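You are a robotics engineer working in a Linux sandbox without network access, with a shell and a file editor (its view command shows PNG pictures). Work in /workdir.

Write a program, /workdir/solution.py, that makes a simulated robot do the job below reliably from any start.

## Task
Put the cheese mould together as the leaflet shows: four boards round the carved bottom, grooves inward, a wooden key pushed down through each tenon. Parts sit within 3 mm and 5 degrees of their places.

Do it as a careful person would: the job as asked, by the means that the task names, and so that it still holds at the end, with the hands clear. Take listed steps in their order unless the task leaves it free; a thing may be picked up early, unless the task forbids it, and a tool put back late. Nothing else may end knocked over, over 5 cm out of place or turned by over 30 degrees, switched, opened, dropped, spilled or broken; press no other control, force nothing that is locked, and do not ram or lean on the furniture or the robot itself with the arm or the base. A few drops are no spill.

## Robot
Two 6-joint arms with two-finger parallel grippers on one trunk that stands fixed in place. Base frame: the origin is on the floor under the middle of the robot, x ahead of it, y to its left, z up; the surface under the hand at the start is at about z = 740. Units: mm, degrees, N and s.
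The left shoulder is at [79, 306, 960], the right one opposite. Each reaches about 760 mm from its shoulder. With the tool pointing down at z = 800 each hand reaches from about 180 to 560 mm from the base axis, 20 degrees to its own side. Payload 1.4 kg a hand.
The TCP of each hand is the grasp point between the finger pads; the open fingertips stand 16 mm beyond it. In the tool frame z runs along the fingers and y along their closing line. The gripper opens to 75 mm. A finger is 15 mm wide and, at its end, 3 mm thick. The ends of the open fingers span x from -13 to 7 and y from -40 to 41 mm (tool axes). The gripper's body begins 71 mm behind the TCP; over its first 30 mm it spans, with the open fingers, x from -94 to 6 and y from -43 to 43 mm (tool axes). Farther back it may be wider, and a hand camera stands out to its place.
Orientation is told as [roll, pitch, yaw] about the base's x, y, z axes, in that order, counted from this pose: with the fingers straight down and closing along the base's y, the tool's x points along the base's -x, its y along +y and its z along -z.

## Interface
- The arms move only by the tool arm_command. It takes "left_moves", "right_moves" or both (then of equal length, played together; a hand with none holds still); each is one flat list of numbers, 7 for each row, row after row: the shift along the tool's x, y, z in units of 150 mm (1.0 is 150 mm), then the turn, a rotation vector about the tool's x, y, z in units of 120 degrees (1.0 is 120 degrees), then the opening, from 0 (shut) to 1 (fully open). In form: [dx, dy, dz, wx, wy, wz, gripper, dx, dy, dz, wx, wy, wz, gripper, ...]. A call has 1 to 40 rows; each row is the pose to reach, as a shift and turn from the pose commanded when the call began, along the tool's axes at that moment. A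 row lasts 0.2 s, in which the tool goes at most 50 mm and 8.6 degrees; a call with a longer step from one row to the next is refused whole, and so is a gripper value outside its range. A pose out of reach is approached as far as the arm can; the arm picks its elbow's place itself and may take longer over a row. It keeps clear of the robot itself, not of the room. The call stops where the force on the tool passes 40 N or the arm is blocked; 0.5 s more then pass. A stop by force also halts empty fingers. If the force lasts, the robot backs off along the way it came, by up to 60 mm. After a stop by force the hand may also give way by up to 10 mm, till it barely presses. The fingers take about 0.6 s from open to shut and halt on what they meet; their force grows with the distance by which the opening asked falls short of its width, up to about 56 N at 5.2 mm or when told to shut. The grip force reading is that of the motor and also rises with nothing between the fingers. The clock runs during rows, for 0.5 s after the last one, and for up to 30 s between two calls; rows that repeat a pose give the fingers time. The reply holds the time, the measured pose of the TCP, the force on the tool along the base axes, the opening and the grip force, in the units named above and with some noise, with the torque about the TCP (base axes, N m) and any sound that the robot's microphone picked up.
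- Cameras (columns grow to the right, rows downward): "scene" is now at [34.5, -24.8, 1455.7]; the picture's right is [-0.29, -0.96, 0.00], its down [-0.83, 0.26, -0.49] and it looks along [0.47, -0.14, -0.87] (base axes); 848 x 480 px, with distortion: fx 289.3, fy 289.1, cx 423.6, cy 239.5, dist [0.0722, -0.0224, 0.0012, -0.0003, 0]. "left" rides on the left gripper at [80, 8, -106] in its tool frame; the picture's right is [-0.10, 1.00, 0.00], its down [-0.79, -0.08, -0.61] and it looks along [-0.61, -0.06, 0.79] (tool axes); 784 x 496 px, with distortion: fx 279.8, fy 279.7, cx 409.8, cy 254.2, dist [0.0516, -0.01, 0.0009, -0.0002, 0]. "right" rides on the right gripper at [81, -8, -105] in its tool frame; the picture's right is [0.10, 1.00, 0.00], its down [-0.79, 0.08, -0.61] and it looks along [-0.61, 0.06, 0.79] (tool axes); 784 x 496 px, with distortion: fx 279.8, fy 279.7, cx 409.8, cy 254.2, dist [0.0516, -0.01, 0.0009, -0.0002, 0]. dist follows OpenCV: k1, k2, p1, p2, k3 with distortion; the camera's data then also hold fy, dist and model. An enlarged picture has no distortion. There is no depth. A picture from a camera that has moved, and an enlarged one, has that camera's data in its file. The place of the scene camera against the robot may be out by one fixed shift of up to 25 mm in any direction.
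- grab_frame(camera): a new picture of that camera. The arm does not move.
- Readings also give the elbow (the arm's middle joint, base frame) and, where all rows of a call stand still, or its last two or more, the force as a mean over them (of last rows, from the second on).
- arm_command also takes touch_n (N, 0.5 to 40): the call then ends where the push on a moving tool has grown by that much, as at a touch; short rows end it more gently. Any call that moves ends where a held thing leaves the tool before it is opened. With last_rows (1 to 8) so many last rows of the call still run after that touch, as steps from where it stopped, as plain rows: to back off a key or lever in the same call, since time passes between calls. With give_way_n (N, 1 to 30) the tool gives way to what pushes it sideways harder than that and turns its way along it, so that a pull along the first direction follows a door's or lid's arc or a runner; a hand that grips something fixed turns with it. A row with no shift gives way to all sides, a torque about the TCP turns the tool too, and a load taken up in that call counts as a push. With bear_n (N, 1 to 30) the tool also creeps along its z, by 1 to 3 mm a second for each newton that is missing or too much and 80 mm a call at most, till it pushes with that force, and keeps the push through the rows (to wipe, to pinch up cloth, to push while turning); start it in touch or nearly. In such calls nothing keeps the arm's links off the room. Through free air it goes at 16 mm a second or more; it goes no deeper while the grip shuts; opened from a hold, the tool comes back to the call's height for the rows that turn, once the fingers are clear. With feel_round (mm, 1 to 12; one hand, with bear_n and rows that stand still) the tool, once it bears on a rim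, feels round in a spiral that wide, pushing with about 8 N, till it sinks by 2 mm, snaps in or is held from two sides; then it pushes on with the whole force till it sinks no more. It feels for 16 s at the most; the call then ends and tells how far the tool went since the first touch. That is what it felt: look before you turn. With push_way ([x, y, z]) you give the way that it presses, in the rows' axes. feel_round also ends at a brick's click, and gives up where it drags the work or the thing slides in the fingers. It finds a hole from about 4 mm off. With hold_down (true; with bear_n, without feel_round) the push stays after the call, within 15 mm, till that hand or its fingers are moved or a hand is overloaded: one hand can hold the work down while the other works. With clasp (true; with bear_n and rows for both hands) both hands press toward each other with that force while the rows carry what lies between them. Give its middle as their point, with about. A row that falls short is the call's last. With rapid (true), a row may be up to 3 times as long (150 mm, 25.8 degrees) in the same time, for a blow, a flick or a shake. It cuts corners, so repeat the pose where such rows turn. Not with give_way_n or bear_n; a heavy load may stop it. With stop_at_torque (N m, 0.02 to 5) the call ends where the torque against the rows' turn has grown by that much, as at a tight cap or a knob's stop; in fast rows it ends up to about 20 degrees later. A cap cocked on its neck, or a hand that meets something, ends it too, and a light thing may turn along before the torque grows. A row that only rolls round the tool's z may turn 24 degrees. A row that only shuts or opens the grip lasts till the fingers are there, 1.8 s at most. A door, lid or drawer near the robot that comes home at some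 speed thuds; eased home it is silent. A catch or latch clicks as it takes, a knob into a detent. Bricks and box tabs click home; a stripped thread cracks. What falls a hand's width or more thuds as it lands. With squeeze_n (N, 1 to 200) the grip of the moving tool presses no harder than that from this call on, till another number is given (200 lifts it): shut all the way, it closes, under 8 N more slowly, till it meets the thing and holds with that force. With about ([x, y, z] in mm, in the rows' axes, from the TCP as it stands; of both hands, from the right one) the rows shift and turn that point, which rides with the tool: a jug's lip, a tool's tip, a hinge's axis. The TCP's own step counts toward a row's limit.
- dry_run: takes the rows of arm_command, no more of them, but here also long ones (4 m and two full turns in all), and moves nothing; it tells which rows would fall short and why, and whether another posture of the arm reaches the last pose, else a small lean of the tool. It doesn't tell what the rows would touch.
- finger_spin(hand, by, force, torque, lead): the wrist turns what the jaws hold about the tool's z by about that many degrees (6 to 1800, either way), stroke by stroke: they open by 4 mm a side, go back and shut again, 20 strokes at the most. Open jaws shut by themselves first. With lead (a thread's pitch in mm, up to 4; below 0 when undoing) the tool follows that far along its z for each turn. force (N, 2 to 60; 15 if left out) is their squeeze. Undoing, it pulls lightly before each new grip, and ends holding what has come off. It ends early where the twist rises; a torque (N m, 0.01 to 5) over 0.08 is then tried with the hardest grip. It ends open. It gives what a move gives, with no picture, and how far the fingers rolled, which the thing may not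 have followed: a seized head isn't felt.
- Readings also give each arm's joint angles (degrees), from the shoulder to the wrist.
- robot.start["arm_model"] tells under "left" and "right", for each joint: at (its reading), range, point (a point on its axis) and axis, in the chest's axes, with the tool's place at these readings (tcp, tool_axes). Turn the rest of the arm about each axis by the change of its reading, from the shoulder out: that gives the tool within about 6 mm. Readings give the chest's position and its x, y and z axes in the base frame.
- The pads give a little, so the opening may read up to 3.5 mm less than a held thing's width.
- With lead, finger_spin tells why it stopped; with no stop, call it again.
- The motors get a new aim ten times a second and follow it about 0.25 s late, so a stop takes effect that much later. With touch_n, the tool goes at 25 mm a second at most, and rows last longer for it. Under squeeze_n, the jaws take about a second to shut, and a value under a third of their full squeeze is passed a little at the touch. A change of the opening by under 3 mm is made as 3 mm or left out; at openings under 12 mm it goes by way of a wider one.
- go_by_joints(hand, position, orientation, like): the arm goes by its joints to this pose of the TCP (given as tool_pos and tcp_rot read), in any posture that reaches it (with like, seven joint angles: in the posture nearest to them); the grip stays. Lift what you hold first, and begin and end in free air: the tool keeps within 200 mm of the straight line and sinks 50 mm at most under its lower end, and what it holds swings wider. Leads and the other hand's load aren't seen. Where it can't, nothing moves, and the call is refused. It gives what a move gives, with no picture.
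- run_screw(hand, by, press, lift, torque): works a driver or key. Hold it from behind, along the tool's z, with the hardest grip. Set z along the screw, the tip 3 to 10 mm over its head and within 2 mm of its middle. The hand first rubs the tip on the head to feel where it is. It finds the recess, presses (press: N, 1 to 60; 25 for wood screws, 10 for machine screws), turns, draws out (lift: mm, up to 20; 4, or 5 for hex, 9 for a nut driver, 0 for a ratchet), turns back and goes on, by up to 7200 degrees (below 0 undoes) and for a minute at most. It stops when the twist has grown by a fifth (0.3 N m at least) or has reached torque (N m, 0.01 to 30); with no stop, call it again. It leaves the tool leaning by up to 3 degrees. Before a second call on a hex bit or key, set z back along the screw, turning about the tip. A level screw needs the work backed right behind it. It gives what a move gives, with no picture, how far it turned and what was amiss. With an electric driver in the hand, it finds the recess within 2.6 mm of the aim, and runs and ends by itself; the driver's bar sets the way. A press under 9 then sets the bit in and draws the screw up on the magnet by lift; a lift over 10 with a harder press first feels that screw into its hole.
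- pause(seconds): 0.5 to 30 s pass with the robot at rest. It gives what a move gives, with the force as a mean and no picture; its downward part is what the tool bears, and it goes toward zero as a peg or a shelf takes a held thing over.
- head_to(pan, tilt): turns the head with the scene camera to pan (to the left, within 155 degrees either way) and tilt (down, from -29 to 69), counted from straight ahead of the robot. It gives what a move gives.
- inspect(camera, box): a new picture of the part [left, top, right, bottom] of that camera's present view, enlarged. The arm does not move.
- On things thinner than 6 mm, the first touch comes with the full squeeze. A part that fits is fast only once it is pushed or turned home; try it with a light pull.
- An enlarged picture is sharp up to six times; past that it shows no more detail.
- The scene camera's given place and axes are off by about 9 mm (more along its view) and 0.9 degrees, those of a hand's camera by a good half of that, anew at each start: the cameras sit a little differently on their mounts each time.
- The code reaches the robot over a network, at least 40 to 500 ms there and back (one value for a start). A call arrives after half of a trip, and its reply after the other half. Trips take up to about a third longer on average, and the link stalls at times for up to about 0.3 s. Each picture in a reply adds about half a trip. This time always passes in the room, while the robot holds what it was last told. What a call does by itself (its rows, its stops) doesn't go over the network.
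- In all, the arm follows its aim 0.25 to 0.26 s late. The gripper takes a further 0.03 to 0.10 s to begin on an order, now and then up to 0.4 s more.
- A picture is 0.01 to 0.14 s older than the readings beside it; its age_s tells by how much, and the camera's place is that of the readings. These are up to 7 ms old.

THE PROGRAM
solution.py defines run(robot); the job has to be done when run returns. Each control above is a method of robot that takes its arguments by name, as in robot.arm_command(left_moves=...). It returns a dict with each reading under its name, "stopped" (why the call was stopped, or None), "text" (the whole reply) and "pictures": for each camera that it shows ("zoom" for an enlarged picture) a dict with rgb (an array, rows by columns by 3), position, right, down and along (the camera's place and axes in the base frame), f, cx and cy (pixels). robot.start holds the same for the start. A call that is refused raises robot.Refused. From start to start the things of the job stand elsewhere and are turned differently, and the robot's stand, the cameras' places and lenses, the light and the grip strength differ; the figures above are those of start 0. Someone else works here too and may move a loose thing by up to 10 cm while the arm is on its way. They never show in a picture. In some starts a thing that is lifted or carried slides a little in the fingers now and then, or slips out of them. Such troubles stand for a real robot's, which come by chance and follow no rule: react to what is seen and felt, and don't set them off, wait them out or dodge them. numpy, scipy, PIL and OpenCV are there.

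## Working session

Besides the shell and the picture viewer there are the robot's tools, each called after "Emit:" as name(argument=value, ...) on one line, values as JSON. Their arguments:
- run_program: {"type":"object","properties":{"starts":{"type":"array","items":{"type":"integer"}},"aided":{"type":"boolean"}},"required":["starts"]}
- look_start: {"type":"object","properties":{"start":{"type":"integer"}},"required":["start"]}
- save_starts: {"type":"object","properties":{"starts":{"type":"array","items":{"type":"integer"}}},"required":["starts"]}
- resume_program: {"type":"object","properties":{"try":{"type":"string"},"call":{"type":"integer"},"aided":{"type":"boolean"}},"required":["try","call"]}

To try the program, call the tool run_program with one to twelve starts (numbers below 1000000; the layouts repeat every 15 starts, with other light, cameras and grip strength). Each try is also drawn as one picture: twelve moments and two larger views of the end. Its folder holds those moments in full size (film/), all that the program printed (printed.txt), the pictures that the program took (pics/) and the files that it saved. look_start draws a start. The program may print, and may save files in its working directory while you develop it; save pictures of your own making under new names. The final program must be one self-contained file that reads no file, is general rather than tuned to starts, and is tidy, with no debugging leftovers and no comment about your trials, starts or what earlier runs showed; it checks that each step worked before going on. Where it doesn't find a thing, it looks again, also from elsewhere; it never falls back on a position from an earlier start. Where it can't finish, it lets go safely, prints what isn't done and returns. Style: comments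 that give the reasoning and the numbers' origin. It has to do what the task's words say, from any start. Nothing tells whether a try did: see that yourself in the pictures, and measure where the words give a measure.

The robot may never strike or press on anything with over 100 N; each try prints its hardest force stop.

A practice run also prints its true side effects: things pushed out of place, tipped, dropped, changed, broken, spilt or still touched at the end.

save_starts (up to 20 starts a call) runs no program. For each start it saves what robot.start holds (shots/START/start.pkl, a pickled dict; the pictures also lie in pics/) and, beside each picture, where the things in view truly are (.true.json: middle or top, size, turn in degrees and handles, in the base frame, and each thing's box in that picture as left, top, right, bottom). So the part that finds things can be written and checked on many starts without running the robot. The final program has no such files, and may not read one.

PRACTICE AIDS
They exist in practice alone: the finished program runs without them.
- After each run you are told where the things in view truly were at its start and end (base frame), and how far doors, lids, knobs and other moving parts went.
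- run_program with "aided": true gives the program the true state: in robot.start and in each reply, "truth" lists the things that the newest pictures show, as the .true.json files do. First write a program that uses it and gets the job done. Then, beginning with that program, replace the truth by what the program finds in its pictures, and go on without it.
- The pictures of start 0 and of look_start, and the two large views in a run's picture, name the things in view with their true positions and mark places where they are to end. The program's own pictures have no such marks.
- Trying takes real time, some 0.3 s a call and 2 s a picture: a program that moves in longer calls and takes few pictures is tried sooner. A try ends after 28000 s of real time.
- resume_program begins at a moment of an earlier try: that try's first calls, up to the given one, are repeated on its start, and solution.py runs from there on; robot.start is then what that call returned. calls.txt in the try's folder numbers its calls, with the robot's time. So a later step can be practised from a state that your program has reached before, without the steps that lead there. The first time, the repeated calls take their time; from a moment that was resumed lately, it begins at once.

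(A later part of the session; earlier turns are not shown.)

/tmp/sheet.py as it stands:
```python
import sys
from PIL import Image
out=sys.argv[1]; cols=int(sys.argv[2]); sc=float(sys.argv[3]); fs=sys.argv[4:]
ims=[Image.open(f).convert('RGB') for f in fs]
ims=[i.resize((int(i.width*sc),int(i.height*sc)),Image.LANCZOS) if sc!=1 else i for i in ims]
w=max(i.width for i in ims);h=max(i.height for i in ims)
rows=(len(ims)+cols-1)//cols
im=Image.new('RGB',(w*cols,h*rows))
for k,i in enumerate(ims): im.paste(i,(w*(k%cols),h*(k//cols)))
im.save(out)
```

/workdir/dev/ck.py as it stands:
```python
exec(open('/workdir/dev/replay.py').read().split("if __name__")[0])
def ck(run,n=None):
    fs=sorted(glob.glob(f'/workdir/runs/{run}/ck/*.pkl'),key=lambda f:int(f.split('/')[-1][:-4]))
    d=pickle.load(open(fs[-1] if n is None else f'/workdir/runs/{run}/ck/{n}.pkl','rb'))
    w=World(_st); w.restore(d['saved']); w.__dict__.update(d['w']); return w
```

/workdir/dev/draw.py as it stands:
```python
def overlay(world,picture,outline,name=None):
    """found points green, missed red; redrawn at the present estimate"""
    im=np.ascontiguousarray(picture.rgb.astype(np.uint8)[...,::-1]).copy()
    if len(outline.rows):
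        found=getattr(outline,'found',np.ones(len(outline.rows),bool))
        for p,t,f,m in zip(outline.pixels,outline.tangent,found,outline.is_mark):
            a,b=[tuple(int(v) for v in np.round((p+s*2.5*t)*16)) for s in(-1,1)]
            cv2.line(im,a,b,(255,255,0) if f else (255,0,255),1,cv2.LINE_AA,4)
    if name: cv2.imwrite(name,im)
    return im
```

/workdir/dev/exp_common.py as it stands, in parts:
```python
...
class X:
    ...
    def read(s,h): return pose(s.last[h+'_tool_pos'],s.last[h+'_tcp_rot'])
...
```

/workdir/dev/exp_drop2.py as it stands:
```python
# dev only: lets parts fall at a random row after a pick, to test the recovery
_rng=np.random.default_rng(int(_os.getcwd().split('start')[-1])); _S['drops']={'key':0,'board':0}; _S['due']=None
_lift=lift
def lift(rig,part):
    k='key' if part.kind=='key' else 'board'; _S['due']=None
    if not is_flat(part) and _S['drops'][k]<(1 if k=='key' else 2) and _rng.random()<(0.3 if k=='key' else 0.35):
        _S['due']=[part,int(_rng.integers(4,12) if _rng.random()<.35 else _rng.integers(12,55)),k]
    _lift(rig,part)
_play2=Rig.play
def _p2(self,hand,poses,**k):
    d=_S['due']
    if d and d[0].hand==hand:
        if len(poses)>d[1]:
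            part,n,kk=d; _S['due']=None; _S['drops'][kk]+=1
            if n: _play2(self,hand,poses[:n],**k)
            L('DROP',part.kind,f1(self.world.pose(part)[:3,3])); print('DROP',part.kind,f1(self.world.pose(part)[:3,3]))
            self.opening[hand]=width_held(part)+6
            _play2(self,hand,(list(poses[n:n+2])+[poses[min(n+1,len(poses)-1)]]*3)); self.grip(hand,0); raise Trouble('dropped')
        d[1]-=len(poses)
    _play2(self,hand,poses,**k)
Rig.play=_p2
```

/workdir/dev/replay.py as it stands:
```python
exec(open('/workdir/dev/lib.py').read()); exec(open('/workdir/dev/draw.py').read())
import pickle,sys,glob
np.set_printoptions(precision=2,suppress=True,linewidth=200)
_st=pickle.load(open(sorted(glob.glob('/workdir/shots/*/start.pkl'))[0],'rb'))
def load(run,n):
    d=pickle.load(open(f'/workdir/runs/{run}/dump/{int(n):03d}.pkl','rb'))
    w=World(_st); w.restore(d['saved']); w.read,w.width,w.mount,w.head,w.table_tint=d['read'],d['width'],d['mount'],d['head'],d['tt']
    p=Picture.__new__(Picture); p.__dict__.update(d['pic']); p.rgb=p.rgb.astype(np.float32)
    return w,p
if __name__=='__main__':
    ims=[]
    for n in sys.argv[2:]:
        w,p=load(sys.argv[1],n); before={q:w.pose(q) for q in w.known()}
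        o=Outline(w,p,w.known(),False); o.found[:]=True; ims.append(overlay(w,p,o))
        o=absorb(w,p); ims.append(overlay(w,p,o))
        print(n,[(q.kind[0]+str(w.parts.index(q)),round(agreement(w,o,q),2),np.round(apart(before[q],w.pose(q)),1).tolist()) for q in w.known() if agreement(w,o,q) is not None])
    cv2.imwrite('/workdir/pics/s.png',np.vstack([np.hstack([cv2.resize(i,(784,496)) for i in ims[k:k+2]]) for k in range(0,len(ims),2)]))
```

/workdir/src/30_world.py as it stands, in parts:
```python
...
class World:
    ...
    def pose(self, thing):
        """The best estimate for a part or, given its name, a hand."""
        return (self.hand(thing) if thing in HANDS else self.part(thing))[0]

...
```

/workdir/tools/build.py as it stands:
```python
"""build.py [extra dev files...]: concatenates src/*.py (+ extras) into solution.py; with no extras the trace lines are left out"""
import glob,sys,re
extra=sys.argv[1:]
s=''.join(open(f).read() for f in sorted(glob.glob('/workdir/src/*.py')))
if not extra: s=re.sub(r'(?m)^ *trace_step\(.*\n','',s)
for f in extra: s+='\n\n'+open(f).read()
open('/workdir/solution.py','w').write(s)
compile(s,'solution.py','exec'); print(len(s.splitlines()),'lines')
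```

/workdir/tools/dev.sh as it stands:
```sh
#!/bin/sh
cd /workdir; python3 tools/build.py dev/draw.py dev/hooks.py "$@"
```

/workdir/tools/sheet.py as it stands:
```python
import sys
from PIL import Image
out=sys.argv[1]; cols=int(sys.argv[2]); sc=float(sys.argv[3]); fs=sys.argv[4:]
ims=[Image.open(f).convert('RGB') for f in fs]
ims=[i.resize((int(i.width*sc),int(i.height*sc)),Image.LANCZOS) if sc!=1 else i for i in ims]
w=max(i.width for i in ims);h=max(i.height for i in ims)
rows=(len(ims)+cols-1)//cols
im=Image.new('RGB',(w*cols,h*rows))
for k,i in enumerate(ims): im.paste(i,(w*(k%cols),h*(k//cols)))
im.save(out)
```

```bash
cd /workdir; mkdir -p backup/src_045; cp src/* backup/src_045/; sh tools/dev.sh dev/exp_drop2.py
```

```text
2487 lines
```

Emit:
run_program(starts=[136,137,138,139,140,141,142,143,144,145])

```text
start 136: the program ran to its end; ended at 1873 s after 1199 calls; force stops 0; side effects: none; picture: runs/045_start136/film.png
truly, at the start (base frame, mm): carved mould bottom middle [488.0, -62.0, 751.0], turned 164.0 degrees; tenon board middle [315.0, 146.0, 772.0], turned 106.0 degrees; mortise board middle [573.0, 249.0, 772.0], turned 26.0 degrees; tenon board middle [446.0, -340.0, 772.0], turned -10.0 degrees; mortise board middle [627.0, 46.0, 772.0], turned -102.0 degrees; wooden key middle [502.0, 345.0, 773.0], turned -90.0 degrees; wooden key middle [562.0, 345.0, 773.0], turned -90.0 degrees; wooden key middle [502.0, -245.0, 773.0], turned -90.0 degrees; wooden key middle [562.0, -245.0, 773.0], turned -90.0 degrees
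truly, at the end (base frame, mm): carved mould bottom middle [352.0, 19.0, 751.0], turned -175.0 degrees; tenon board middle [285.0, 12.0, 772.0], turned -86.0 degrees; mortise board middle [347.0, 87.0, 772.0], turned -175.0 degrees; tenon board middle [419.0, 26.0, 772.0], turned 94.0 degrees; mortise board middle [356.0, -49.0, 772.0], turned 6.0 degrees; wooden key middle [413.0, 107.0, 794.0], turned -176.0 degrees; wooden key middle [290.0, -69.0, 794.0], turned 4.0 degrees; wooden key middle [424.0, -55.0, 794.0], turned -175.0 degrees; wooden key middle [279.0, 93.0, 794.0], turned 5.0 degrees
DROP tenon [324.0 132.4 800.2]
in set_down pic 48: Looking again: dropped.
DROP mortise [523.6 150.8 771.4]
in seat_mortise_board pic 146: Looking again: dropped.
DROP key [576.9 -280.9 859.0]
in seat_key pic 289: Looking again: dropped.
in drag pic 350: Looking again: a key is not where it was.
in drag pic 416: Looking again: a key is not where it was.
in take pic 429: Looking again: a key is not where it was.
in take pic 442: Looking again: a key is not where it was.
in survey pic 545: Looking again: not found: key.
in drag pic 572: Looking again: a key is not where it was.
in drag pic 587: Looking again: a key is not where it was.
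DEV STOP

start 137: the program ran to its end; ended at 995 s after 702 calls; force stops 0; side effects: none; picture: runs/045_start137/film.png
truly, at the start (base frame, mm): carved mould bottom middle [444.0, -95.0, 751.0], turned 167.0 degrees; tenon board middle [604.0, -27.0, 772.0], turned -57.0 degrees; mortise board middle [424.0, 125.0, 772.0], turned -156.0 degrees; tenon board middle [610.0, -410.0, 772.0], turned 54.0 degrees; mortise board middle [496.0, -236.0, 772.0], turned 8.0 degrees; wooden key middle [502.0, 295.0, 773.0], turned -90.0 degrees; wooden key middle [562.0, 295.0, 773.0], turned -90.0 degrees; wooden key middle [502.0, -295.0, 773.0], turned -90.0 degrees; wooden key middle [562.0, -295.0, 773.0], turned -90.0 degrees
truly, at the end (base frame, mm): carved mould bottom middle [368.0, -18.0, 751.0], turned 177.0 degrees; tenon board middle [301.0, -13.0, 772.0], turned -94.0 degrees; mortise board middle [372.0, 50.0, 772.0], turned 176.0 degrees; tenon board middle [434.0, -21.0, 772.0], turned 86.0 degrees; mortise board middle [363.0, -84.0, 772.0], turned -3.0 degrees; wooden key middle [440.0, 60.0, 794.0], turned 176.0 degrees; wooden key middle [306.0, 69.0, 794.0], turned 176.0 degrees; wooden key middle [429.0, -101.0, 794.0], turned 176.0 degrees; wooden key middle [294.0, -94.0, 794.0], turned 176.0 degrees
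DROP tenon [525.8 -203.1 858.9]
in seat_tenon_board pic 56: Looking again: dropped.
in drag pic 113: Looking again: a tenon is not where it was.
DROP mortise [486.9 -228.5 859.1]
in seat_mortise_board pic 217: Looking again: dropped.
The mould is together.
real 1179 s, 342 pictures

start 138: the program ran to its end; ended at 1258 s after 791 calls; force stops 0; side effects: none; picture: runs/045_start138/film.png
truly, at the start (base frame, mm): carved mould bottom middle [478.0, -123.0, 751.0], turned 144.0 degrees; tenon board middle [607.0, -182.0, 772.0], turned -100.0 degrees; mortise board middle [520.0, 27.0, 772.0], turned 179.0 degrees; tenon board middle [406.0, -319.0, 772.0], turned -155.0 degrees; mortise board middle [535.0, -441.0, 772.0], turned -171.0 degrees; wooden key middle [502.0, 95.0, 773.0], turned -90.0 degrees; wooden key middle [562.0, 95.0, 773.0], turned -90.0 degrees; wooden key middle [502.0, -495.0, 773.0], turned -90.0 degrees; wooden key middle [562.0, -495.0, 773.0], turned -90.0 degrees
truly, at the end (base frame, mm): carved mould bottom middle [354.0, -23.0, 751.0], turned 175.0 degrees; tenon board middle [421.0, -29.0, 772.0], turned 85.0 degrees; mortise board middle [360.0, 44.0, 772.0], turned 175.0 degrees; tenon board middle [288.0, -16.0, 772.0], turned -95.0 degrees; mortise board middle [349.0, -90.0, 772.0], turned -5.0 degrees; wooden key middle [429.0, 52.0, 794.0], turned 175.0 degrees; wooden key middle [562.0, 95.0, 773.0], turned -90.0 degrees
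DROP key [516.6 -476.9 801.4]
in seat_key pic 214: Looking again: dropped.
in survey pic 297: Looking again: not found: key.
in survey pic 381: Looking again: not found: key.
in survey pic 463: DEV STOP

start 139: the program ran to its end; ended at 943 s after 662 calls; force stops 0; side effects: none; picture: runs/045_start139/film.png
truly, at the start (base frame, mm): carved mould bottom middle [479.0, -79.0, 751.0], turned -67.0 degrees; tenon board middle [518.0, 94.0, 772.0], turned 28.0 degrees; mortise board middle [581.0, 298.0, 772.0], turned 143.0 degrees; tenon board middle [560.0, -222.0, 772.0], turned -163.0 degrees; mortise board middle [464.0, -342.0, 772.0], turned -4.0 degrees; wooden key middle [502.0, 195.0, 773.0], turned -90.0 degrees; wooden key middle [562.0, 195.0, 773.0], turned -90.0 degrees; wooden key middle [502.0, -395.0, 773.0], turned -90.0 degrees; wooden key middle [562.0, -395.0, 773.0], turned -90.0 degrees
truly, at the end (base frame, mm): carved mould bottom middle [368.0, -5.0, 751.0], turned -89.0 degrees; tenon board middle [435.0, -4.0, 772.0], turned 92.0 degrees; mortise board middle [366.0, 62.0, 772.0], turned -179.0 degrees; tenon board middle [301.0, -6.0, 772.0], turned -88.0 degrees; mortise board middle [370.0, -73.0, 772.0], turned 1.0 degrees; wooden key middle [433.0, 77.0, 794.0], turned -178.0 degrees; wooden key middle [298.0, 75.0, 794.0], turned -178.0 degrees; wooden key middle [303.0, -87.0, 794.0], turned 2.0 degrees; wooden key middle [437.0, -84.0, 794.0], turned 2.0 degrees
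in seat_tenon_board pic 64: Looking again: the left arm stopped: stopped in row 1 (left hand): the held thing left the tool; the commanded pose is now the measured one.
DROP tenon [412.1 280.5 862.7]
in seat_tenon_board pic 81: Looking again: dropped.
DROP tenon [444.4 -14.9 754.3]
in seat_tenon_board pic 117: Looking again: dropped.
DROP key [426.4 68.3 811.3]
in seat_key pic 241: Looking again: dropped.
The mould is together.
real 1103 s, 322 pictures

start 140: the program ran to its end; ended at 1478 s after 1040 calls; force stops 1, the hardest at 40 N; side effects: none; picture: runs/045_start140/film.png
truly, at the start (base frame, mm): carved mould bottom middle [468.0, -47.0, 751.0], turned 16.0 degrees; tenon board middle [594.0, 119.0, 772.0], turned -19.0 degrees; mortise board middle [374.0, 128.0, 772.0], turned -175.0 degrees; tenon board middle [335.0, 64.0, 772.0], turned -175.0 degrees; mortise board middle [668.0, -200.0, 772.0], turned 94.0 degrees; wooden key middle [452.0, 245.0, 773.0], turned -90.0 degrees; wooden key middle [512.0, 245.0, 773.0], turned -90.0 degrees; wooden key middle [452.0, -345.0, 773.0], turned -90.0 degrees; wooden key middle [512.0, -345.0, 773.0], turned -90.0 degrees
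truly, at the end (base frame, mm): carved mould bottom middle [365.0, 0.0, 751.0], turned 1.0 degrees; tenon board middle [432.0, 1.0, 772.0], turned 91.0 degrees; mortise board middle [367.0, -68.0, 772.0], turned 1.0 degrees; tenon board middle [298.0, -3.0, 772.0], turned -89.0 degrees; mortise board middle [363.0, 67.0, 772.0], turned -179.0 degrees; wooden key middle [431.0, 82.0, 794.0], turned -178.0 degrees; wooden key middle [411.0, 136.0, 771.0], turned -135.0 degrees; wooden key middle [452.0, -345.0, 773.0], turned -90.0 degrees; wooden key middle [512.0, -345.0, 773.0], turned -90.0 degrees
in set_down pic 41: Looking again: the left arm stopped: stopped in row 4 (left hand): the held thing left the tool; the commanded pose is now the measured one.
in lift pic 61: Looking again: the left arm stopped: stopped in row 4 (left hand): the held thing left the tool; the commanded pose is now the measured one.
DROP mortise [259.8 301.2 831.1]
in set_down pic 84: Looking again: dropped.
in take pic 133: Looking again: a mortise is not where it was.
in take pic 147: Looking again: a mortise is not where it was.
in set_down pic 192: Looking again: the right arm stopped: stopped in row 4 (right hand): the held thing left the tool; the commanded pose is now the measured one.
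DROP mortise [255.8 -181.9 862.4]
in secure pic 192: Looking again: dropped.
in take pic 208: Looking again: the right arm stopped: stopped in row 5 (right hand): the force on the tool passed its limit at 40 N (the readings are from after the stop); the commanded pose is now the measured one.
in set_down pic 287: Looking again: the left arm stopped: stopped in row 4 (left hand): the held thing left the tool; the commanded pose is now the measured one.
in seat_mortise_board pic 344: Looking again: the left arm stopped: stopped in row 4 (left hand): the held thing left the tool; the commanded pose is now the measured one.
DROP key [405.0 129.5 845.1]
in seat_key pic 480: Looking again: dropped.
DEV STOP

start 141: the program ran to its end; ended at 1102 s after 842 calls; force stops 0; side effects: none; picture: runs/045_start141/film.png
truly, at the start (base frame, mm): carved mould bottom middle [540.0, -116.0, 751.0], turned -121.0 degrees; tenon board middle [537.0, 327.0, 772.0], turned -26.0 degrees; mortise board middle [534.0, 148.0, 772.0], turned -175.0 degrees; tenon board middle [622.0, -329.0, 772.0], turned -85.0 degrees; mortise board middle [411.0, 68.0, 772.0], turned -9.0 degrees; wooden key middle [452.0, 245.0, 773.0], turned -90.0 degrees; wooden key middle [512.0, 245.0, 773.0], turned -90.0 degrees; wooden key middle [452.0, -345.0, 773.0], turned -90.0 degrees; wooden key middle [512.0, -345.0, 773.0], turned -90.0 degrees
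truly, at the end (base frame, mm): carved mould bottom middle [347.0, -5.0, 751.0], turned -93.0 degrees; tenon board middle [414.0, -8.0, 772.0], turned 87.0 degrees; mortise board middle [350.0, 63.0, 772.0], turned 177.0 degrees; tenon board middle [280.0, -1.0, 772.0], turned -92.0 degrees; mortise board middle [343.0, -72.0, 772.0], turned -3.0 degrees; wooden key middle [418.0, 73.0, 794.0], turned 176.0 degrees; wooden key middle [283.0, 80.0, 794.0], turned 178.0 degrees; wooden key middle [410.0, -88.0, 794.0], turned 177.0 degrees; wooden key middle [276.0, -82.0, 794.0], turned 177.0 degrees
DROP tenon [529.6 337.6 816.1]
in seat_tenon_board pic 101: Looking again: dropped.
in lift pic 117: Looking again: the left arm stopped: stopped in row 4 (left hand): the held thing left the tool; the commanded pose is now the measured one.
in lift pic 173: Looking again: a tenon is not where it was.
DROP tenon [261.1 3.0 763.0]
in seat_tenon_board pic 196: Looking again: dropped.
in lift pic 229: Looking again: the mortise is not in the fingers.
in secure pic 229: Looking again: the right arm stopped: stopped in row 1 (right hand): the held thing left the tool; the commanded pose is now the measured one.
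DROP key [283.0 -79.0 797.4]
in seat_key pic 376: Looking again: dropped.
The mould is together.
real 1301 s, 411 pictures

start 142: the program ran to its end; ended at 772 s after 683 calls; force stops 0; side effects: none; picture: runs/045_start142/film.png
truly, at the start (base frame, mm): carved mould bottom middle [355.0, -2.0, 751.0], turned -45.0 degrees; tenon board middle [565.0, 137.0, 772.0], turned 110.0 degrees; mortise board middle [323.0, 199.0, 772.0], turned 49.0 degrees; tenon board middle [519.0, -90.0, 772.0], turned -123.0 degrees; mortise board middle [644.0, -300.0, 772.0], turned -70.0 degrees; wooden key middle [452.0, 295.0, 773.0], turned -90.0 degrees; wooden key middle [512.0, 295.0, 773.0], turned -90.0 degrees; wooden key middle [452.0, -295.0, 773.0], turned -90.0 degrees; wooden key middle [512.0, -295.0, 773.0], turned -90.0 degrees
truly, at the end (base frame, mm): carved mould bottom middle [357.0, 21.0, 751.0], turned -2.0 degrees; tenon board middle [425.0, 20.0, 772.0], turned 88.0 degrees; mortise board middle [361.0, 90.0, 772.0], turned 178.0 degrees; tenon board middle [291.0, 25.0, 772.0], turned -92.0 degrees; mortise board middle [355.0, -45.0, 772.0], turned -2.0 degrees; wooden key middle [428.0, 101.0, 794.0], turned 178.0 degrees; wooden key middle [293.0, 106.0, 794.0], turned 177.0 degrees; wooden key middle [422.0, -61.0, 794.0], turned 179.0 degrees; wooden key middle [288.0, -56.0, 794.0], turned 178.0 degrees
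DROP mortise [306.7 208.0 839.3]
in set_down pic 45: Looking again: dropped.
in lift pic 64: Looking again: a mortise is not where it was.
in secure pic 64: Looking again: the left arm stopped: stopped in row 1 (left hand): the held thing left the tool; the commanded pose is now the measured one.
in lift pic 82: Looking again: the left arm stopped: stopped in row 4 (left hand): the held thing left the tool; the commanded pose is now the measured one.
DROP tenon [529.3 154.6 858.5]
in seat_tenon_board pic 129: Looking again: dropped.
in seat_tenon_board pic 187: Looking again: a tenon board would not go over the bottom's edge.
The mould is together.
real 987 s, 348 pictures

start 143: the program ran to its end; ended at 929 s after 562 calls; force stops 0; side effects: none; picture: runs/045_start143/film.png
truly, at the start (base frame, mm): carved mould bottom middle [552.0, 62.0, 751.0], turned 173.0 degrees; tenon board middle [630.0, 267.0, 772.0], turned -98.0 degrees; mortise board middle [458.0, 194.0, 772.0], turned -18.0 degrees; tenon board middle [570.0, -79.0, 772.0], turned 14.0 degrees; mortise board middle [467.0, -298.0, 772.0], turned 90.0 degrees; wooden key middle [502.0, 345.0, 773.0], turned -90.0 degrees; wooden key middle [562.0, 345.0, 773.0], turned -90.0 degrees; wooden key middle [502.0, -245.0, 773.0], turned -90.0 degrees; wooden key middle [562.0, -245.0, 773.0], turned -90.0 degrees
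truly, at the end (base frame, mm): carved mould bottom middle [363.0, -4.0, 751.0], turned 178.0 degrees; tenon board middle [296.0, -3.0, 772.0], turned -92.0 degrees; mortise board middle [364.0, 63.0, 772.0], turned 178.0 degrees; tenon board middle [430.0, -7.0, 772.0], turned 89.0 degrees; mortise board middle [361.0, -72.0, 772.0], turned -2.0 degrees; wooden key middle [431.0, 74.0, 794.0], turned 179.0 degrees; wooden key middle [298.0, 78.0, 794.0], turned 179.0 degrees; wooden key middle [293.0, -84.0, 794.0], turned -2.0 degrees; wooden key middle [429.0, -88.0, 794.0], turned -1.0 degrees
in drag pic 37: Looking again: a bottom is not where it was.
DROP key [293.5 78.7 798.4]
in seat_key pic 211: Looking again: dropped.
The mould is together.
real 1027 s, 277 pictures

start 144: the program ran to its end; ended at 1193 s after 921 calls; force stops 0; side effects: none; picture: runs/045_start144/film.png
truly, at the start (base frame, mm): carved mould bottom middle [482.0, -24.0, 751.0], turned -68.0 degrees; tenon board middle [343.0, 264.0, 772.0], turned 73.0 degrees; mortise board middle [507.0, 148.0, 772.0], turned -8.0 degrees; tenon board middle [501.0, -315.0, 772.0], turned 162.0 degrees; mortise board middle [651.0, -72.0, 772.0], turned 90.0 degrees; wooden key middle [502.0, 345.0, 773.0], turned -90.0 degrees; wooden key middle [562.0, 345.0, 773.0], turned -90.0 degrees; wooden key middle [502.0, -245.0, 773.0], turned -90.0 degrees; wooden key middle [562.0, -245.0, 773.0], turned -90.0 degrees
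truly, at the end (base frame, mm): carved mould bottom middle [374.0, -9.0, 751.0], turned -87.0 degrees; tenon board middle [441.0, -5.0, 772.0], turned 93.0 degrees; mortise board middle [370.0, 60.0, 772.0], turned -177.0 degrees; tenon board middle [307.0, -11.0, 772.0], turned -87.0 degrees; mortise board middle [377.0, -75.0, 772.0], turned 3.0 degrees; wooden key middle [437.0, 76.0, 794.0], turned -176.0 degrees; wooden key middle [302.0, 70.0, 794.0], turned -177.0 degrees; wooden key middle [445.0, -85.0, 794.0], turned -177.0 degrees; wooden key middle [311.0, -93.0, 794.0], turned 3.0 degrees
DROP tenon [478.0 -323.7 802.8]
in seat_tenon_board pic 60: Looking again: dropped.
DROP tenon [524.4 121.6 772.9]
in seat_tenon_board pic 92: Looking again: dropped.
DROP key [538.1 -256.3 846.1]
in seat_key pic 269: Looking again: dropped.
in drag pic 322: Looking again: a key is not where it was.
in drag pic 353: Looking again: a key is not where it was.
in drag pic 385: Looking again: a key is not where it was.
The mould is together.
real 1524 s, 471 pictures

start 145: the program ran to its end; ended at 794 s after 642 calls; force stops 0; side effects: none; picture: runs/045_start145/film.png
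truly, at the start (base frame, mm): carved mould bottom middle [396.0, 53.0, 751.0], turned 32.0 degrees; tenon board middle [596.0, 188.0, 772.0], turned -170.0 degrees; mortise board middle [353.0, 318.0, 772.0], turned 76.0 degrees; tenon board middle [607.0, 47.0, 772.0], turned -5.0 degrees; mortise board middle [488.0, -211.0, 772.0], turned -165.0 degrees; wooden key middle [502.0, 295.0, 773.0], turned -90.0 degrees; wooden key middle [562.0, 295.0, 773.0], turned -90.0 degrees; wooden key middle [502.0, -295.0, 773.0], turned -90.0 degrees; wooden key middle [562.0, -295.0, 773.0], turned -90.0 degrees
truly, at the end (base frame, mm): carved mould bottom middle [353.0, -17.0, 751.0], turned -1.0 degrees; tenon board middle [420.0, -17.0, 772.0], turned 89.0 degrees; mortise board middle [354.0, 51.0, 772.0], turned 180.0 degrees; tenon board middle [286.0, -16.0, 772.0], turned -91.0 degrees; mortise board middle [351.0, -84.0, 772.0], turned 0.0 degrees; wooden key middle [422.0, 64.0, 794.0], turned -1.0 degrees; wooden key middle [287.0, 65.0, 794.0], turned 177.0 degrees; wooden key middle [418.0, -98.0, 794.0], turned 178.0 degrees; wooden key middle [284.0, -98.0, 794.0], turned 179.0 degrees
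in drag pic 29: Looking again: a bottom is not where it was.
DROP tenon [499.8 89.9 741.2]
in set_down pic 84: Looking again: dropped.
DROP mortise [449.9 -198.9 877.4]
in set_down pic 152: Looking again: dropped.
in set_down pic 174: Looking again: the right arm stopped: stopped in row 7 (right hand): the held thing left the tool; the commanded pose is now the measured one.
DROP key [484.6 211.7 847.3]
in seat_key pic 227: Looking again: dropped.
The mould is together.
real 984 s, 324 pictures
```

```bash
cd /workdir; for r in runs/045_*; do cp $r/log.txt logs/$(basename $r).txt; done; cat > tools/ev.sh <<'EOF'
#!/bin/sh
# ev.sh RUN FROMPATTERN N : events
grep -n "^[A-Z]" /workdir/logs/$1.txt | grep -v "SECURE\|FIND_GROOVE\|TUMBLED\|SURVEY\|UNLOAD\|STAND_UP" | sed 's/the commanded pose.*one//; s/\.[0-9]\([] ]\)/\1/g' | cut -c1-120 | sed -n "/$2/,\$p" | head -${3:-40}
EOF
sh tools/ev.sh 045_start140 "TROUBLE" 62
```

```text
96:TROUBLE the left arm stopped: stopped in row 4 (left hand): the held thing left the tool;  in set_down
97:CHECKPOINT 78
126:PARK mortise3@[364 123 740]
127:CHECKPOINT 102
128:TAKE mortise3@[364 123 740] left c0 o38
139:LIFT mortise3@[364 123 740]
141:TROUBLE the left arm stopped: stopped in row 4 (left hand): the held thing left the tool;  in lift
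142:CHECKPOINT 113
172:PARK mortise3@[363 125 740]
173:CHECKPOINT 138
174:TAKE mortise3@[363 125 740] left c0 o38
185:LIFT mortise3@[362 126 740]
188:SET_DOWN mortise3@[361 127 776]
194:DROP mortise [259 301 831]
197:TROUBLE dropped in set_down
198:CHECKPOINT 156
241:PARK tenon2@[334 299 749]
242:DRAG tenon2@[334 299 749]
256:CHECKPOINT 198
257:TAKE tenon2@[353 337 749] left c1 o75
271:LIFT tenon2@[353 336 749]
274:HAND_OVER tenon2@[349 334 787] right c0 o40
293:PARK tenon2@[381 59 922]
294:SET_DOWN tenon2@[381 59 922]
305:RELEASE tenon2@[290 -89 740]
310:CHECKPOINT 242
311:TAKE mortise3@[268 304 749] left c0 o75
324:TROUBLE a mortise is not where it was in take
325:CHECKPOINT 250
345:CHECKPOINT 264
346:TAKE mortise3@[268 305 749] left c0 o75
357:TROUBLE a mortise is not where it was in take
358:CHECKPOINT 269
382:CHECKPOINT 288
383:TAKE mortise3@[268 307 750] left c0 o75
394:LIFT mortise3@[268 306 750]
397:HAND_OVER mortise3@[264 304 791] right c0 o40
416:PARK mortise3@[380 64 921]
417:SET_DOWN mortise3@[380 64 921]
428:RELEASE mortise3@[259 -179 740]
436:PARK tenon2@[290 -90 740]
437:CHECKPOINT 331
438:TAKE tenon2@[290 -90 740] right c0 o38
452:LIFT tenon2@[288 -91 740]
455:SET_DOWN tenon2@[284 -93 779]
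465:RELEASE tenon2@[351 -301 739]
469:PARK mortise3@[257 -182 740]
470:CHECKPOINT 356
471:TAKE mortise3@[257 -182 740] right c0 o38
483:LIFT mortise3@[255 -182 740]
486:SET_DOWN mortise3@[252 -183 780]
488:TROUBLE the right arm stopped: stopped in row 4 (right hand): the held thing left the tool;  in set_down
489:CHECKPOINT 371
491:DROP mortise [255 -181 862]
494:TROUBLE dropped in secure
495:CHECKPOINT 373
516:PARK mortise3@[256 -185 749]
517:CHECKPOINT 388
518:TAKE mortise3@[256 -185 749] right c4 o75
526:TROUBLE the right arm stopped: stopped in row 5 (right hand): the force on the tool passed its limit at 40 N (the re
527:CHECKPOINT 396
545:PARK mortise3@[256 -185 749]
```

```bash
cd /workdir; sed -n '310,324p;345,357p;516,530p' logs/045_start140.txt | cut -c1-150; python3 tools/sheet.py pics/s.png 3 0.55 runs/045_start140/ov/{131,132,133,146,147,206,207,208,209}.jpg
```

```text
CHECKPOINT 242
TAKE mortise3@[268.2 304.2 749.1] left c0.0 o75
  mv right 3 t361 [298.7 -136.8 904.7] lag [-3.7 -2.5 -6.7] F [-0.9 -0.9 -3.3] w 38.5  
  mv right 21 t367 [192.0 -540.0 961.1] lag [2.2 0.1 -4.3] F [-0.1 0.9 -0.2] w 38.5  
  mv left 20 t372 [281.6 349.9 905.4] lag [0.2 -0.0 0.5] F [0.3 0.9 0.1] w 74.9  
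  pic 131 scene b0:0.98 t1:0.89 t2:0.86 m3:0.66 m4:0.88 h5:0.90 k7:0.79 k8:0.87
  pic 132 left m3:0.48 h5:0.75
  pic 132 left m3:0.48 h5:0.78
  pic 132 left m3:0.48 h5:0.78
  mv left 7 t375 [281.5 350.1 811.6] lag [0.2 0.0 1.6] F [-0.6 1.4 0.8] w 74.9  
  pic 133 left m3:0.31
  pic 133 left m3:0.31
  pic 133 left m3:0.31
  pic 133 left 
TROUBLE a mortise is not where it was in take
CHECKPOINT 264
TAKE mortise3@[268.4 305.1 749.2] left c0.0 o75
  mv left 20 t392 [283.5 349.5 905.4] lag [0.5 -0.6 0.5] F [-0.4 1.6 0.7] w 74.9  
  pic 145 scene b0:0.98 t1:0.89 t2:0.81 m3:0.69 m4:0.86 h5:0.90 k7:0.79 k8:0.87
  pic 146 left m3:0.40 h5:0.51
  pic 146 left m3:0.51 h5:0.83
  pic 146 left m3:0.50 h5:0.83
  mv left 7 t395 [283.0 351.9 812.1] lag [0.6 0.7 2.0] F [1.9 -1.2 4.6] w 74.9  
  pic 147 left m3:0.36
  pic 147 left m3:0.36
  pic 147 left m3:0.34
  pic 147 left 
TROUBLE a mortise is not where it was in take
PARK mortise3@[256.4 -185.7 749.0]
CHECKPOINT 388
TAKE mortise3@[256.4 -185.7 749.0] right c4.1 o75
  mv right 16 t567 [256.9 -275.1 905.1] lag [0.0 -1.0 0.2] F [1.4 -0.7 0.7] w 74.9  
  pic 206 scene b0:0.98 t1:0.85 t2:0.91 m3:0.89 m4:0.92 h5:0.81 h6:0.80 k10:0.87
  pic 207 right t2:0.97 m3:0.85
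  mv right 8 t570 [255.9 -272.7 805.7] lag [1.2 0.3 2.1] F [-0.9 -0.6 0.7] w 74.9  
  pic 208 right t2:0.97 m3:0.91
  mv right 4 t572 [257.3 -274.2 793.1] lag [1.8 -0.5 2.3] F [-0.2 -0.9 2.1] w 74.9  
  mv right 5 t574 [255.6 -273.1 760.4] lag [-1.8 0.1 -1.5] F [-0.2 0.2 -2.4] w 74.9  
TROUBLE the right arm stopped: stopped in row 5 (right hand): the force on the tool passed its limit at 40 N (the readings are from after the stop); t
CHECKPOINT 396
SECURE
  mv right 3 t576 [255.7 -273.0 823.4] lag [-1.7 0.0 -2.9] F [1.0 -0.2 -1.9] w 74.9  
  mv right 4 t577 [256.8 -273.8 904.7] lag [-1.3 -0.9 -2.4] F [-1.0 0.7 -2.7] w 74.9  
```

View /workdir/pics/s.png

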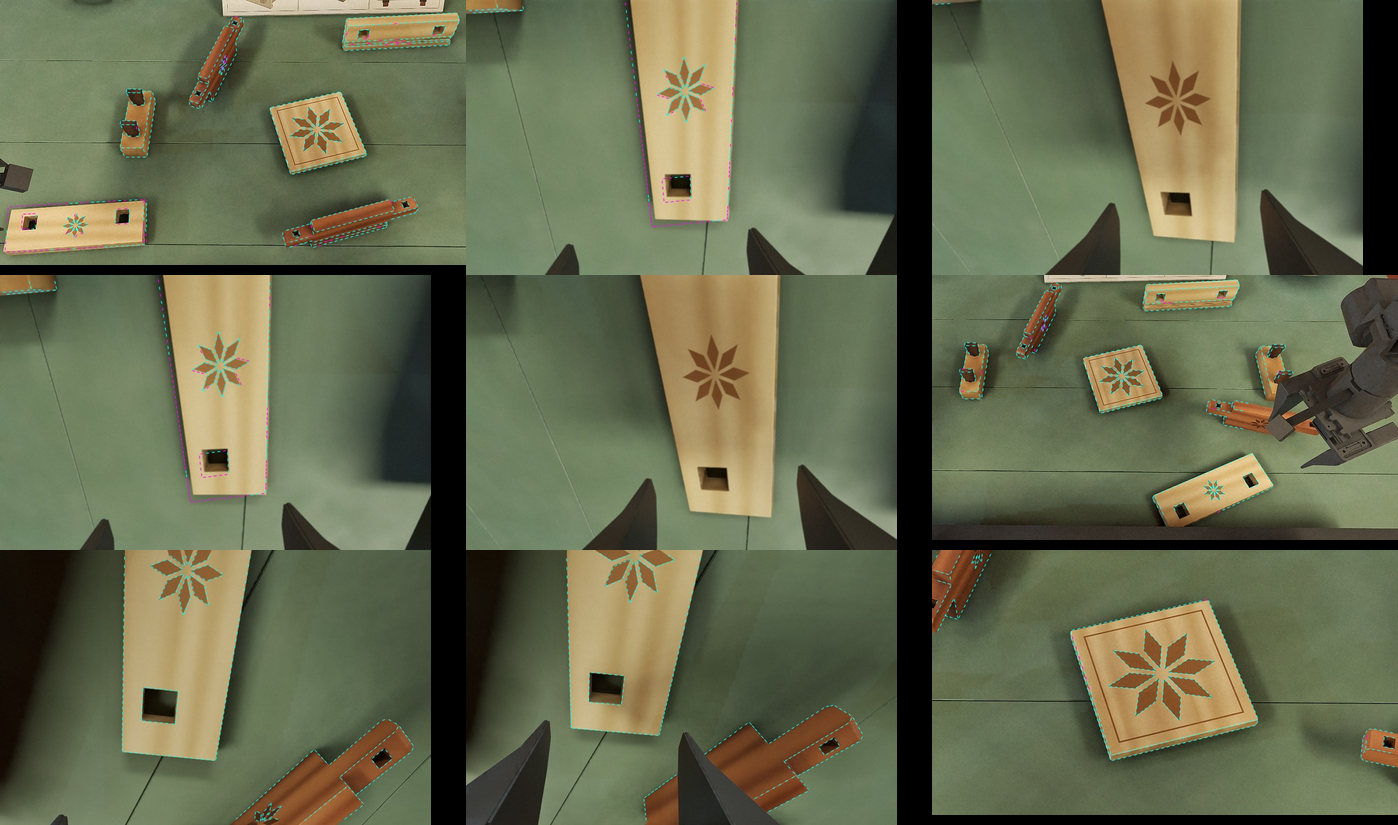

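```bash
cd /workdir; sh tools/ev.sh 045_start136 "DROP key" 50; echo; sh tools/ev.sh 045_start144 "DROP key" 24; python3 tools/sheet.py pics/s.png 3 0.55 runs/045_start136/ov/{348,349,350,428,429,571}.jpg runs/045_start144/ov/{320,321,322}.jpg
```

```text
744:DROP key [576 -280 859]
747:TROUBLE dropped in seat_key
748:CHECKPOINT 606
841:PARK key10@[547 -286 772]
842:DRAG key10@[547 -286 772]
855:TROUBLE a key is not where it was in drag
856:CHECKPOINT 695
961:PARK key10@[548 -282 771]
962:DRAG key10@[548 -282 771]
981:TROUBLE a key is not where it was in drag
982:CHECKPOINT 796
1001:CHECKPOINT 810
1002:TAKE key10@[541 -241 772] right c2 o24
1009:TROUBLE a key is not where it was in take
1010:CHECKPOINT 814
1028:CHECKPOINT 827
1029:TAKE key10@[541 -241 772] right c2 o24
1036:TROUBLE a key is not where it was in take
1037:CHECKPOINT 831
1254:TROUBLE not found: key in survey
1255:CHECKPOINT 1006
1276:PARK key10@[560 -250 746]
1277:DRAG key10@[560 -250 746]
1294:PARK key10@[556 -246 743]
1295:DRAG key10@[556 -246 743]
1320:TROUBLE a key is not where it was in drag
1321:CHECKPOINT 1053
1341:PARK key10@[559 -241 741]
1342:DRAG key10@[559 -241 741]
1359:TROUBLE a key is not where it was in drag
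1360:CHECKPOINT 1078
1389:CHECKPOINT 1102
1390:TAKE key10@[564 -240 743] right c3 o24
1402:LIFT key10@[564 -238 743]
1405:HAND_OVER key10@[563 -238 778] left c0 o30
1426:SEAT_KEY key10@[383 -64 919] [285 76 762]
1454:RELEASE key10@[286 77 761]
1459:CHECKPOINT 1160
1460:TAKE key8@[587 306 741] left c3 o30
1474:LIFT key8@[588 306 741]
1477:SEAT_KEY key8@[580 306 768] [284 -85 762]
1505:RELEASE key8@[285 -86 761]

755:DROP key [538 -256 846]
758:TROUBLE dropped in seat_key
759:CHECKPOINT 601
830:PARK key10@[537 -253 772]
831:DRAG key10@[537 -253 772]
843:TROUBLE a key is not where it was in drag
844:CHECKPOINT 676
880:PARK key10@[537 -258 771]
881:DRAG key10@[537 -258 771]
897:PARK key10@[540 -288 772]
898:DRAG key10@[540 -288 772]
907:TROUBLE a key is not where it was in drag
908:CHECKPOINT 721
956:PARK key10@[559 -284 745]
957:DRAG key10@[559 -284 745]
969:TROUBLE a key is not where it was in drag
970:CHECKPOINT 770
1038:PARK key10@[547 -291 743]
1039:DRAG key10@[547 -291 743]
1054:CHECKPOINT 840
1055:TAKE key10@[545 -297 743] right c4 o24
1073:LIFT key10@[546 -296 743]
1076:HAND_OVER key10@[549 -296 782] left c0 o30
1096:SEAT_KEY key10@[379 -59 925] [295 -95 762]
```

View /workdir/pics/s.png

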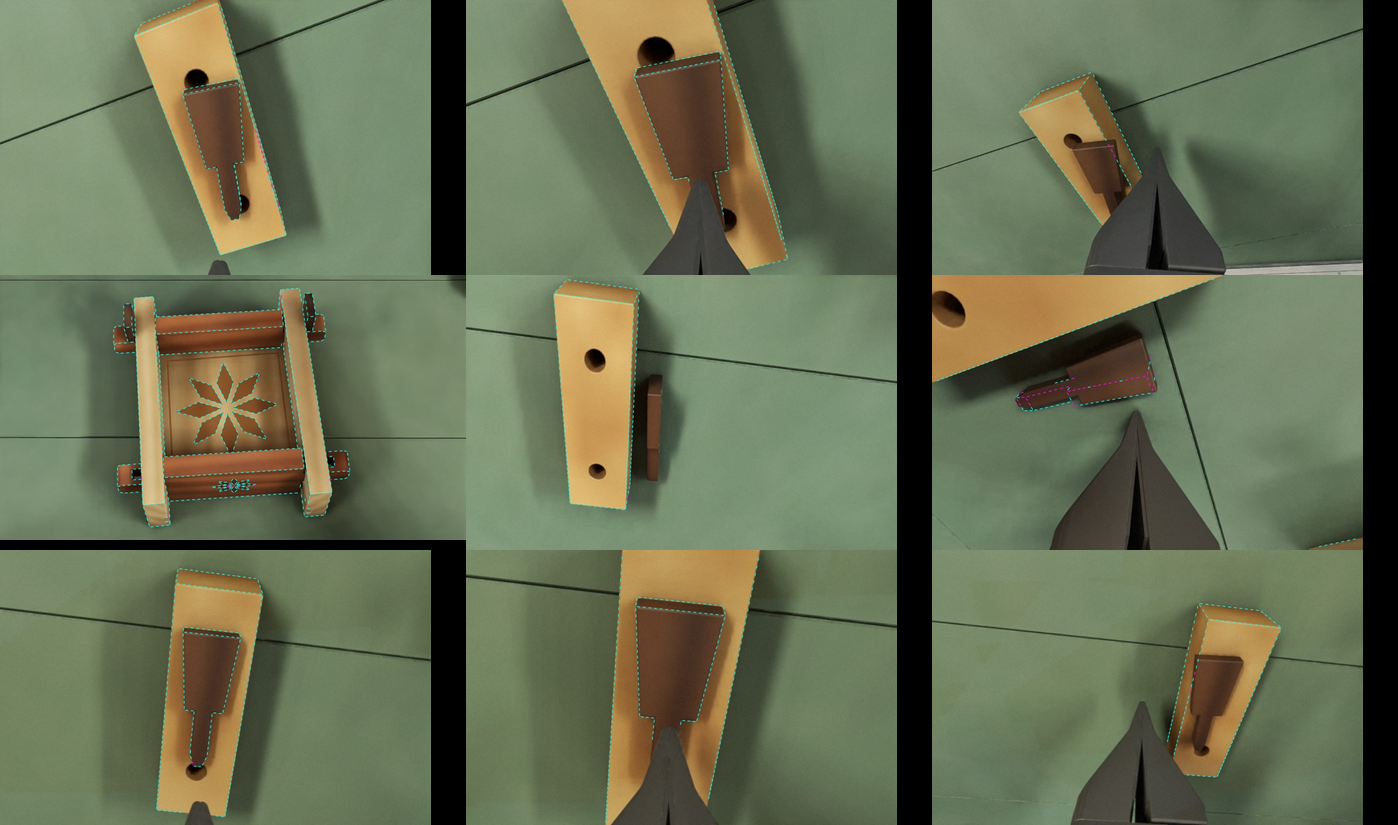

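```bash
cd /workdir; n=$(grep -n "DROP key" logs/045_start138.txt | cut -d: -f1); sed -n "$n,\$p" logs/045_start138.txt | grep "TUMBLED" | head -14 | cut -c1-90; sed -n "$n,\$p" logs/045_start138.txt | grep "pic.*right" | head -14 | cut -c1-100; ls runs/045_start138/ck; python3 - <<'EOF'
exec(open('/workdir/dev/ck.py').read())
w=ck('045_start138')
for p in w.parts: print(p.kind, None if p.anchor is None else w.pose(p)[:3,3])
EOF
```

```text
TUMBLED 290 2 [289.9 -88.7 740.0] [254.6 -62.7 774.9][-67.7 122.0 -20.5] 6s
TUMBLED 293 3 [289.9 -88.7 740.0] [292.5 -91.0 718.3][40.0 -103.8 128.6] 8s
TUMBLED 296 4 [289.9 -88.7 740.0] [281.9 30.7 750.9][132.0 -4.5 9.7] 14s
TUMBLED 374 2 [289.4 -89.4 740.0] [282.8 -49.4 749.7][105.3 -84.0 3.7] 7s
TUMBLED 377 3 [289.4 -89.4 740.0] [294.4 -114.1 716.5][24.7 -127.3 -103.3] 7s
TUMBLED 380 4 [289.4 -89.4 740.0] [287.2 4.9 705.0][9.0 66.7 164.3] 10s
TUMBLED 456 2 [289.5 -89.1 740.0] [293.1 -98.7 710.1][-50.4 66.9 151.6] 5s
TUMBLED 459 3 [289.5 -89.1 740.0] [296.5 -68.5 768.3][45.7 -155.5 -49.4] 7s
TUMBLED 462 4 [289.5 -89.1 740.0] [290.6 41.7 781.8][29.8 170.7 -29.6] 10s
  pic 239 right b0:0.96 t1:0.89 t2:0.91 m3:0.91 m4:0.92 h5:0.79
  pic 240 right t1:0.83 m3:0.91 h5:0.96 k8:0.91 k9:0.17
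  pic 241 right 
  pic 242 right b0:0.94 t1:0.94 m4:0.97 k9:0.25
  pic 243 right t2:0.89 m3:0.95 k9:0.11
  pic 244 right t2:0.97 m4:0.97 k9:0.17
  pic 253 right t1:0.79 m4:0.95 h5:0.83 h6:0.86
  pic 254 right m4:0.74 h5:0.92 k8:0.87
  pic 255 right h6:0.97 k9:0.27
  pic 256 right t1:0.94 m4:0.72 k9:0.38
  pic 257 right m4:0.96
  pic 258 right m4:0.94
  pic 259 right k9:0.49
  pic 268 right b0:0.87 t1:0.78 m3:0.75 m4:0.88 h5:0.80
154.pkl
188.pkl
2.pkl
226.pkl
290.pkl
317.pkl
381.pkl
419.pkl
436.pkl
555.pkl
63.pkl
674.pkl
bottom [354.73 -10.84 740.  ]
tenon [422.33 -13.56 740.  ]
tenon [287.96  -6.44 740.  ]
mortise [358.51  57.19 740.  ]
mortise [352.18 -77.53 740.  ]
holder [528.39 114.5  740.  ]
holder [ 551.1  -476.47  740.  ]
key [426.93  66.84 762.68]
key [558.76 115.37 741.85]
key None
key [ 581.49 -475.27  741.57]
```

```bash
cd /workdir; python3 tools/sheet.py pics/s.png 3 0.55 runs/045_start138/ov/{213,214,218,219,220,253,255,256,259}.jpg; n=$(grep -n "DROP key" logs/045_start138.txt | cut -d: -f1); sed -n "$((n-8)),$((n+22))p" logs/045_start138.txt | cut -c1-130
```

```text
  pic 213 right h6:0.95 k9:0.91 k10:0.87
  mv right 2 t592 [520.7 -478.9 800.6] lag [0.6 -1.2 3.0] F [-1.6 0.7 0.8] w 6.3  
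  >> held off [-0.5 0.0 -1.1][0.0 -0.1 0.0]
LIFT key9@[520.7 -478.5 741.7]
  mv right 4 t593 [518.7 -477.3 839.0] lag [-1.7 0.6 -3.5] F [0.3 0.1 -2.7] w 6.3  
  pic 214 right h6:0.94 k9:0.76 k10:0.93
SEAT_KEY key9@[517.3 -476.1 778.6] [418.0 -94.7 762.9]
  mv right 1 t595 [517.6 -477.2 860.9] lag [-0.2 -0.4 -3.7] F [0.3 0.2 -2.2] w 6.3  
DROP key [516.6 -476.9 801.4]
  mv right 5 t596 [511.5 -475.8 905.3] lag [-1.3 -0.5 -4.0] F [1.4 -0.5 -1.2] w 13.1  
  mv right 2 t598 [511.5 -475.4 909.3] lag [-1.3 -0.1 -0.1] F [0.0 0.9 0.0] w 0.0  
TROUBLE dropped in seat_key
CHECKPOINT 436
SECURE
  mv right 2 t599 [511.5 -475.4 909.3] lag [-1.3 -0.1 -0.1] F [-0.4 -0.4 -0.1] w 0.0  
SURVEY
  mv right 20 t604 [191.6 -541.1 964.6] lag [1.6 -1.0 -0.5] F [0.9 -0.5 0.0] w 0.0  
  pic 215 scene b0:0.98 t1:0.96 t2:0.93 m3:0.93 m4:0.87 k7:0.79
  pic 216 scene b0:0.98 t1:0.96 m3:0.83 m4:0.83 h5:0.92 k7:0.84
  pic 217 scene b0:0.98 t2:0.95 m3:0.93 m4:0.87
  pic 218 scene b0:0.98 t1:0.96 t2:0.94 m3:0.92 m4:0.86 h5:0.91 k7:0.79
  pic 219 scene b0:0.98 t1:0.96 t2:0.91 m3:0.92 m4:0.92 h5:0.91 k7:0.79
  pic 220 scene t1:0.93 m3:0.83 h5:0.93 k7:0.84 k8:0.91
  pic 221 scene h6:0.96 k10:0.62
  pic 222 scene b0:0.98 t1:0.95 m3:0.83 m4:0.83 h5:0.92 k7:0.84
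  pic 223 scene t1:0.85 m3:0.83 h5:0.93 k7:0.83 k8:0.91
  pic 224 scene h6:0.96 k10:0.67
  pic 226 scene t1:0.93 m3:0.83 h5:0.93 k7:0.84 k8:0.91 k9:0.25
  pic 227 scene h6:0.95 k9:0.21 k10:0.69
  pic 228 scene b0:0.98 t1:0.95 m3:0.83 m4:0.83 k7:0.84 k9:0.37
  pic 229 scene b0:0.99 t1:0.76 t2:0.91 m3:0.93 m4:0.91 k9:0.25
```

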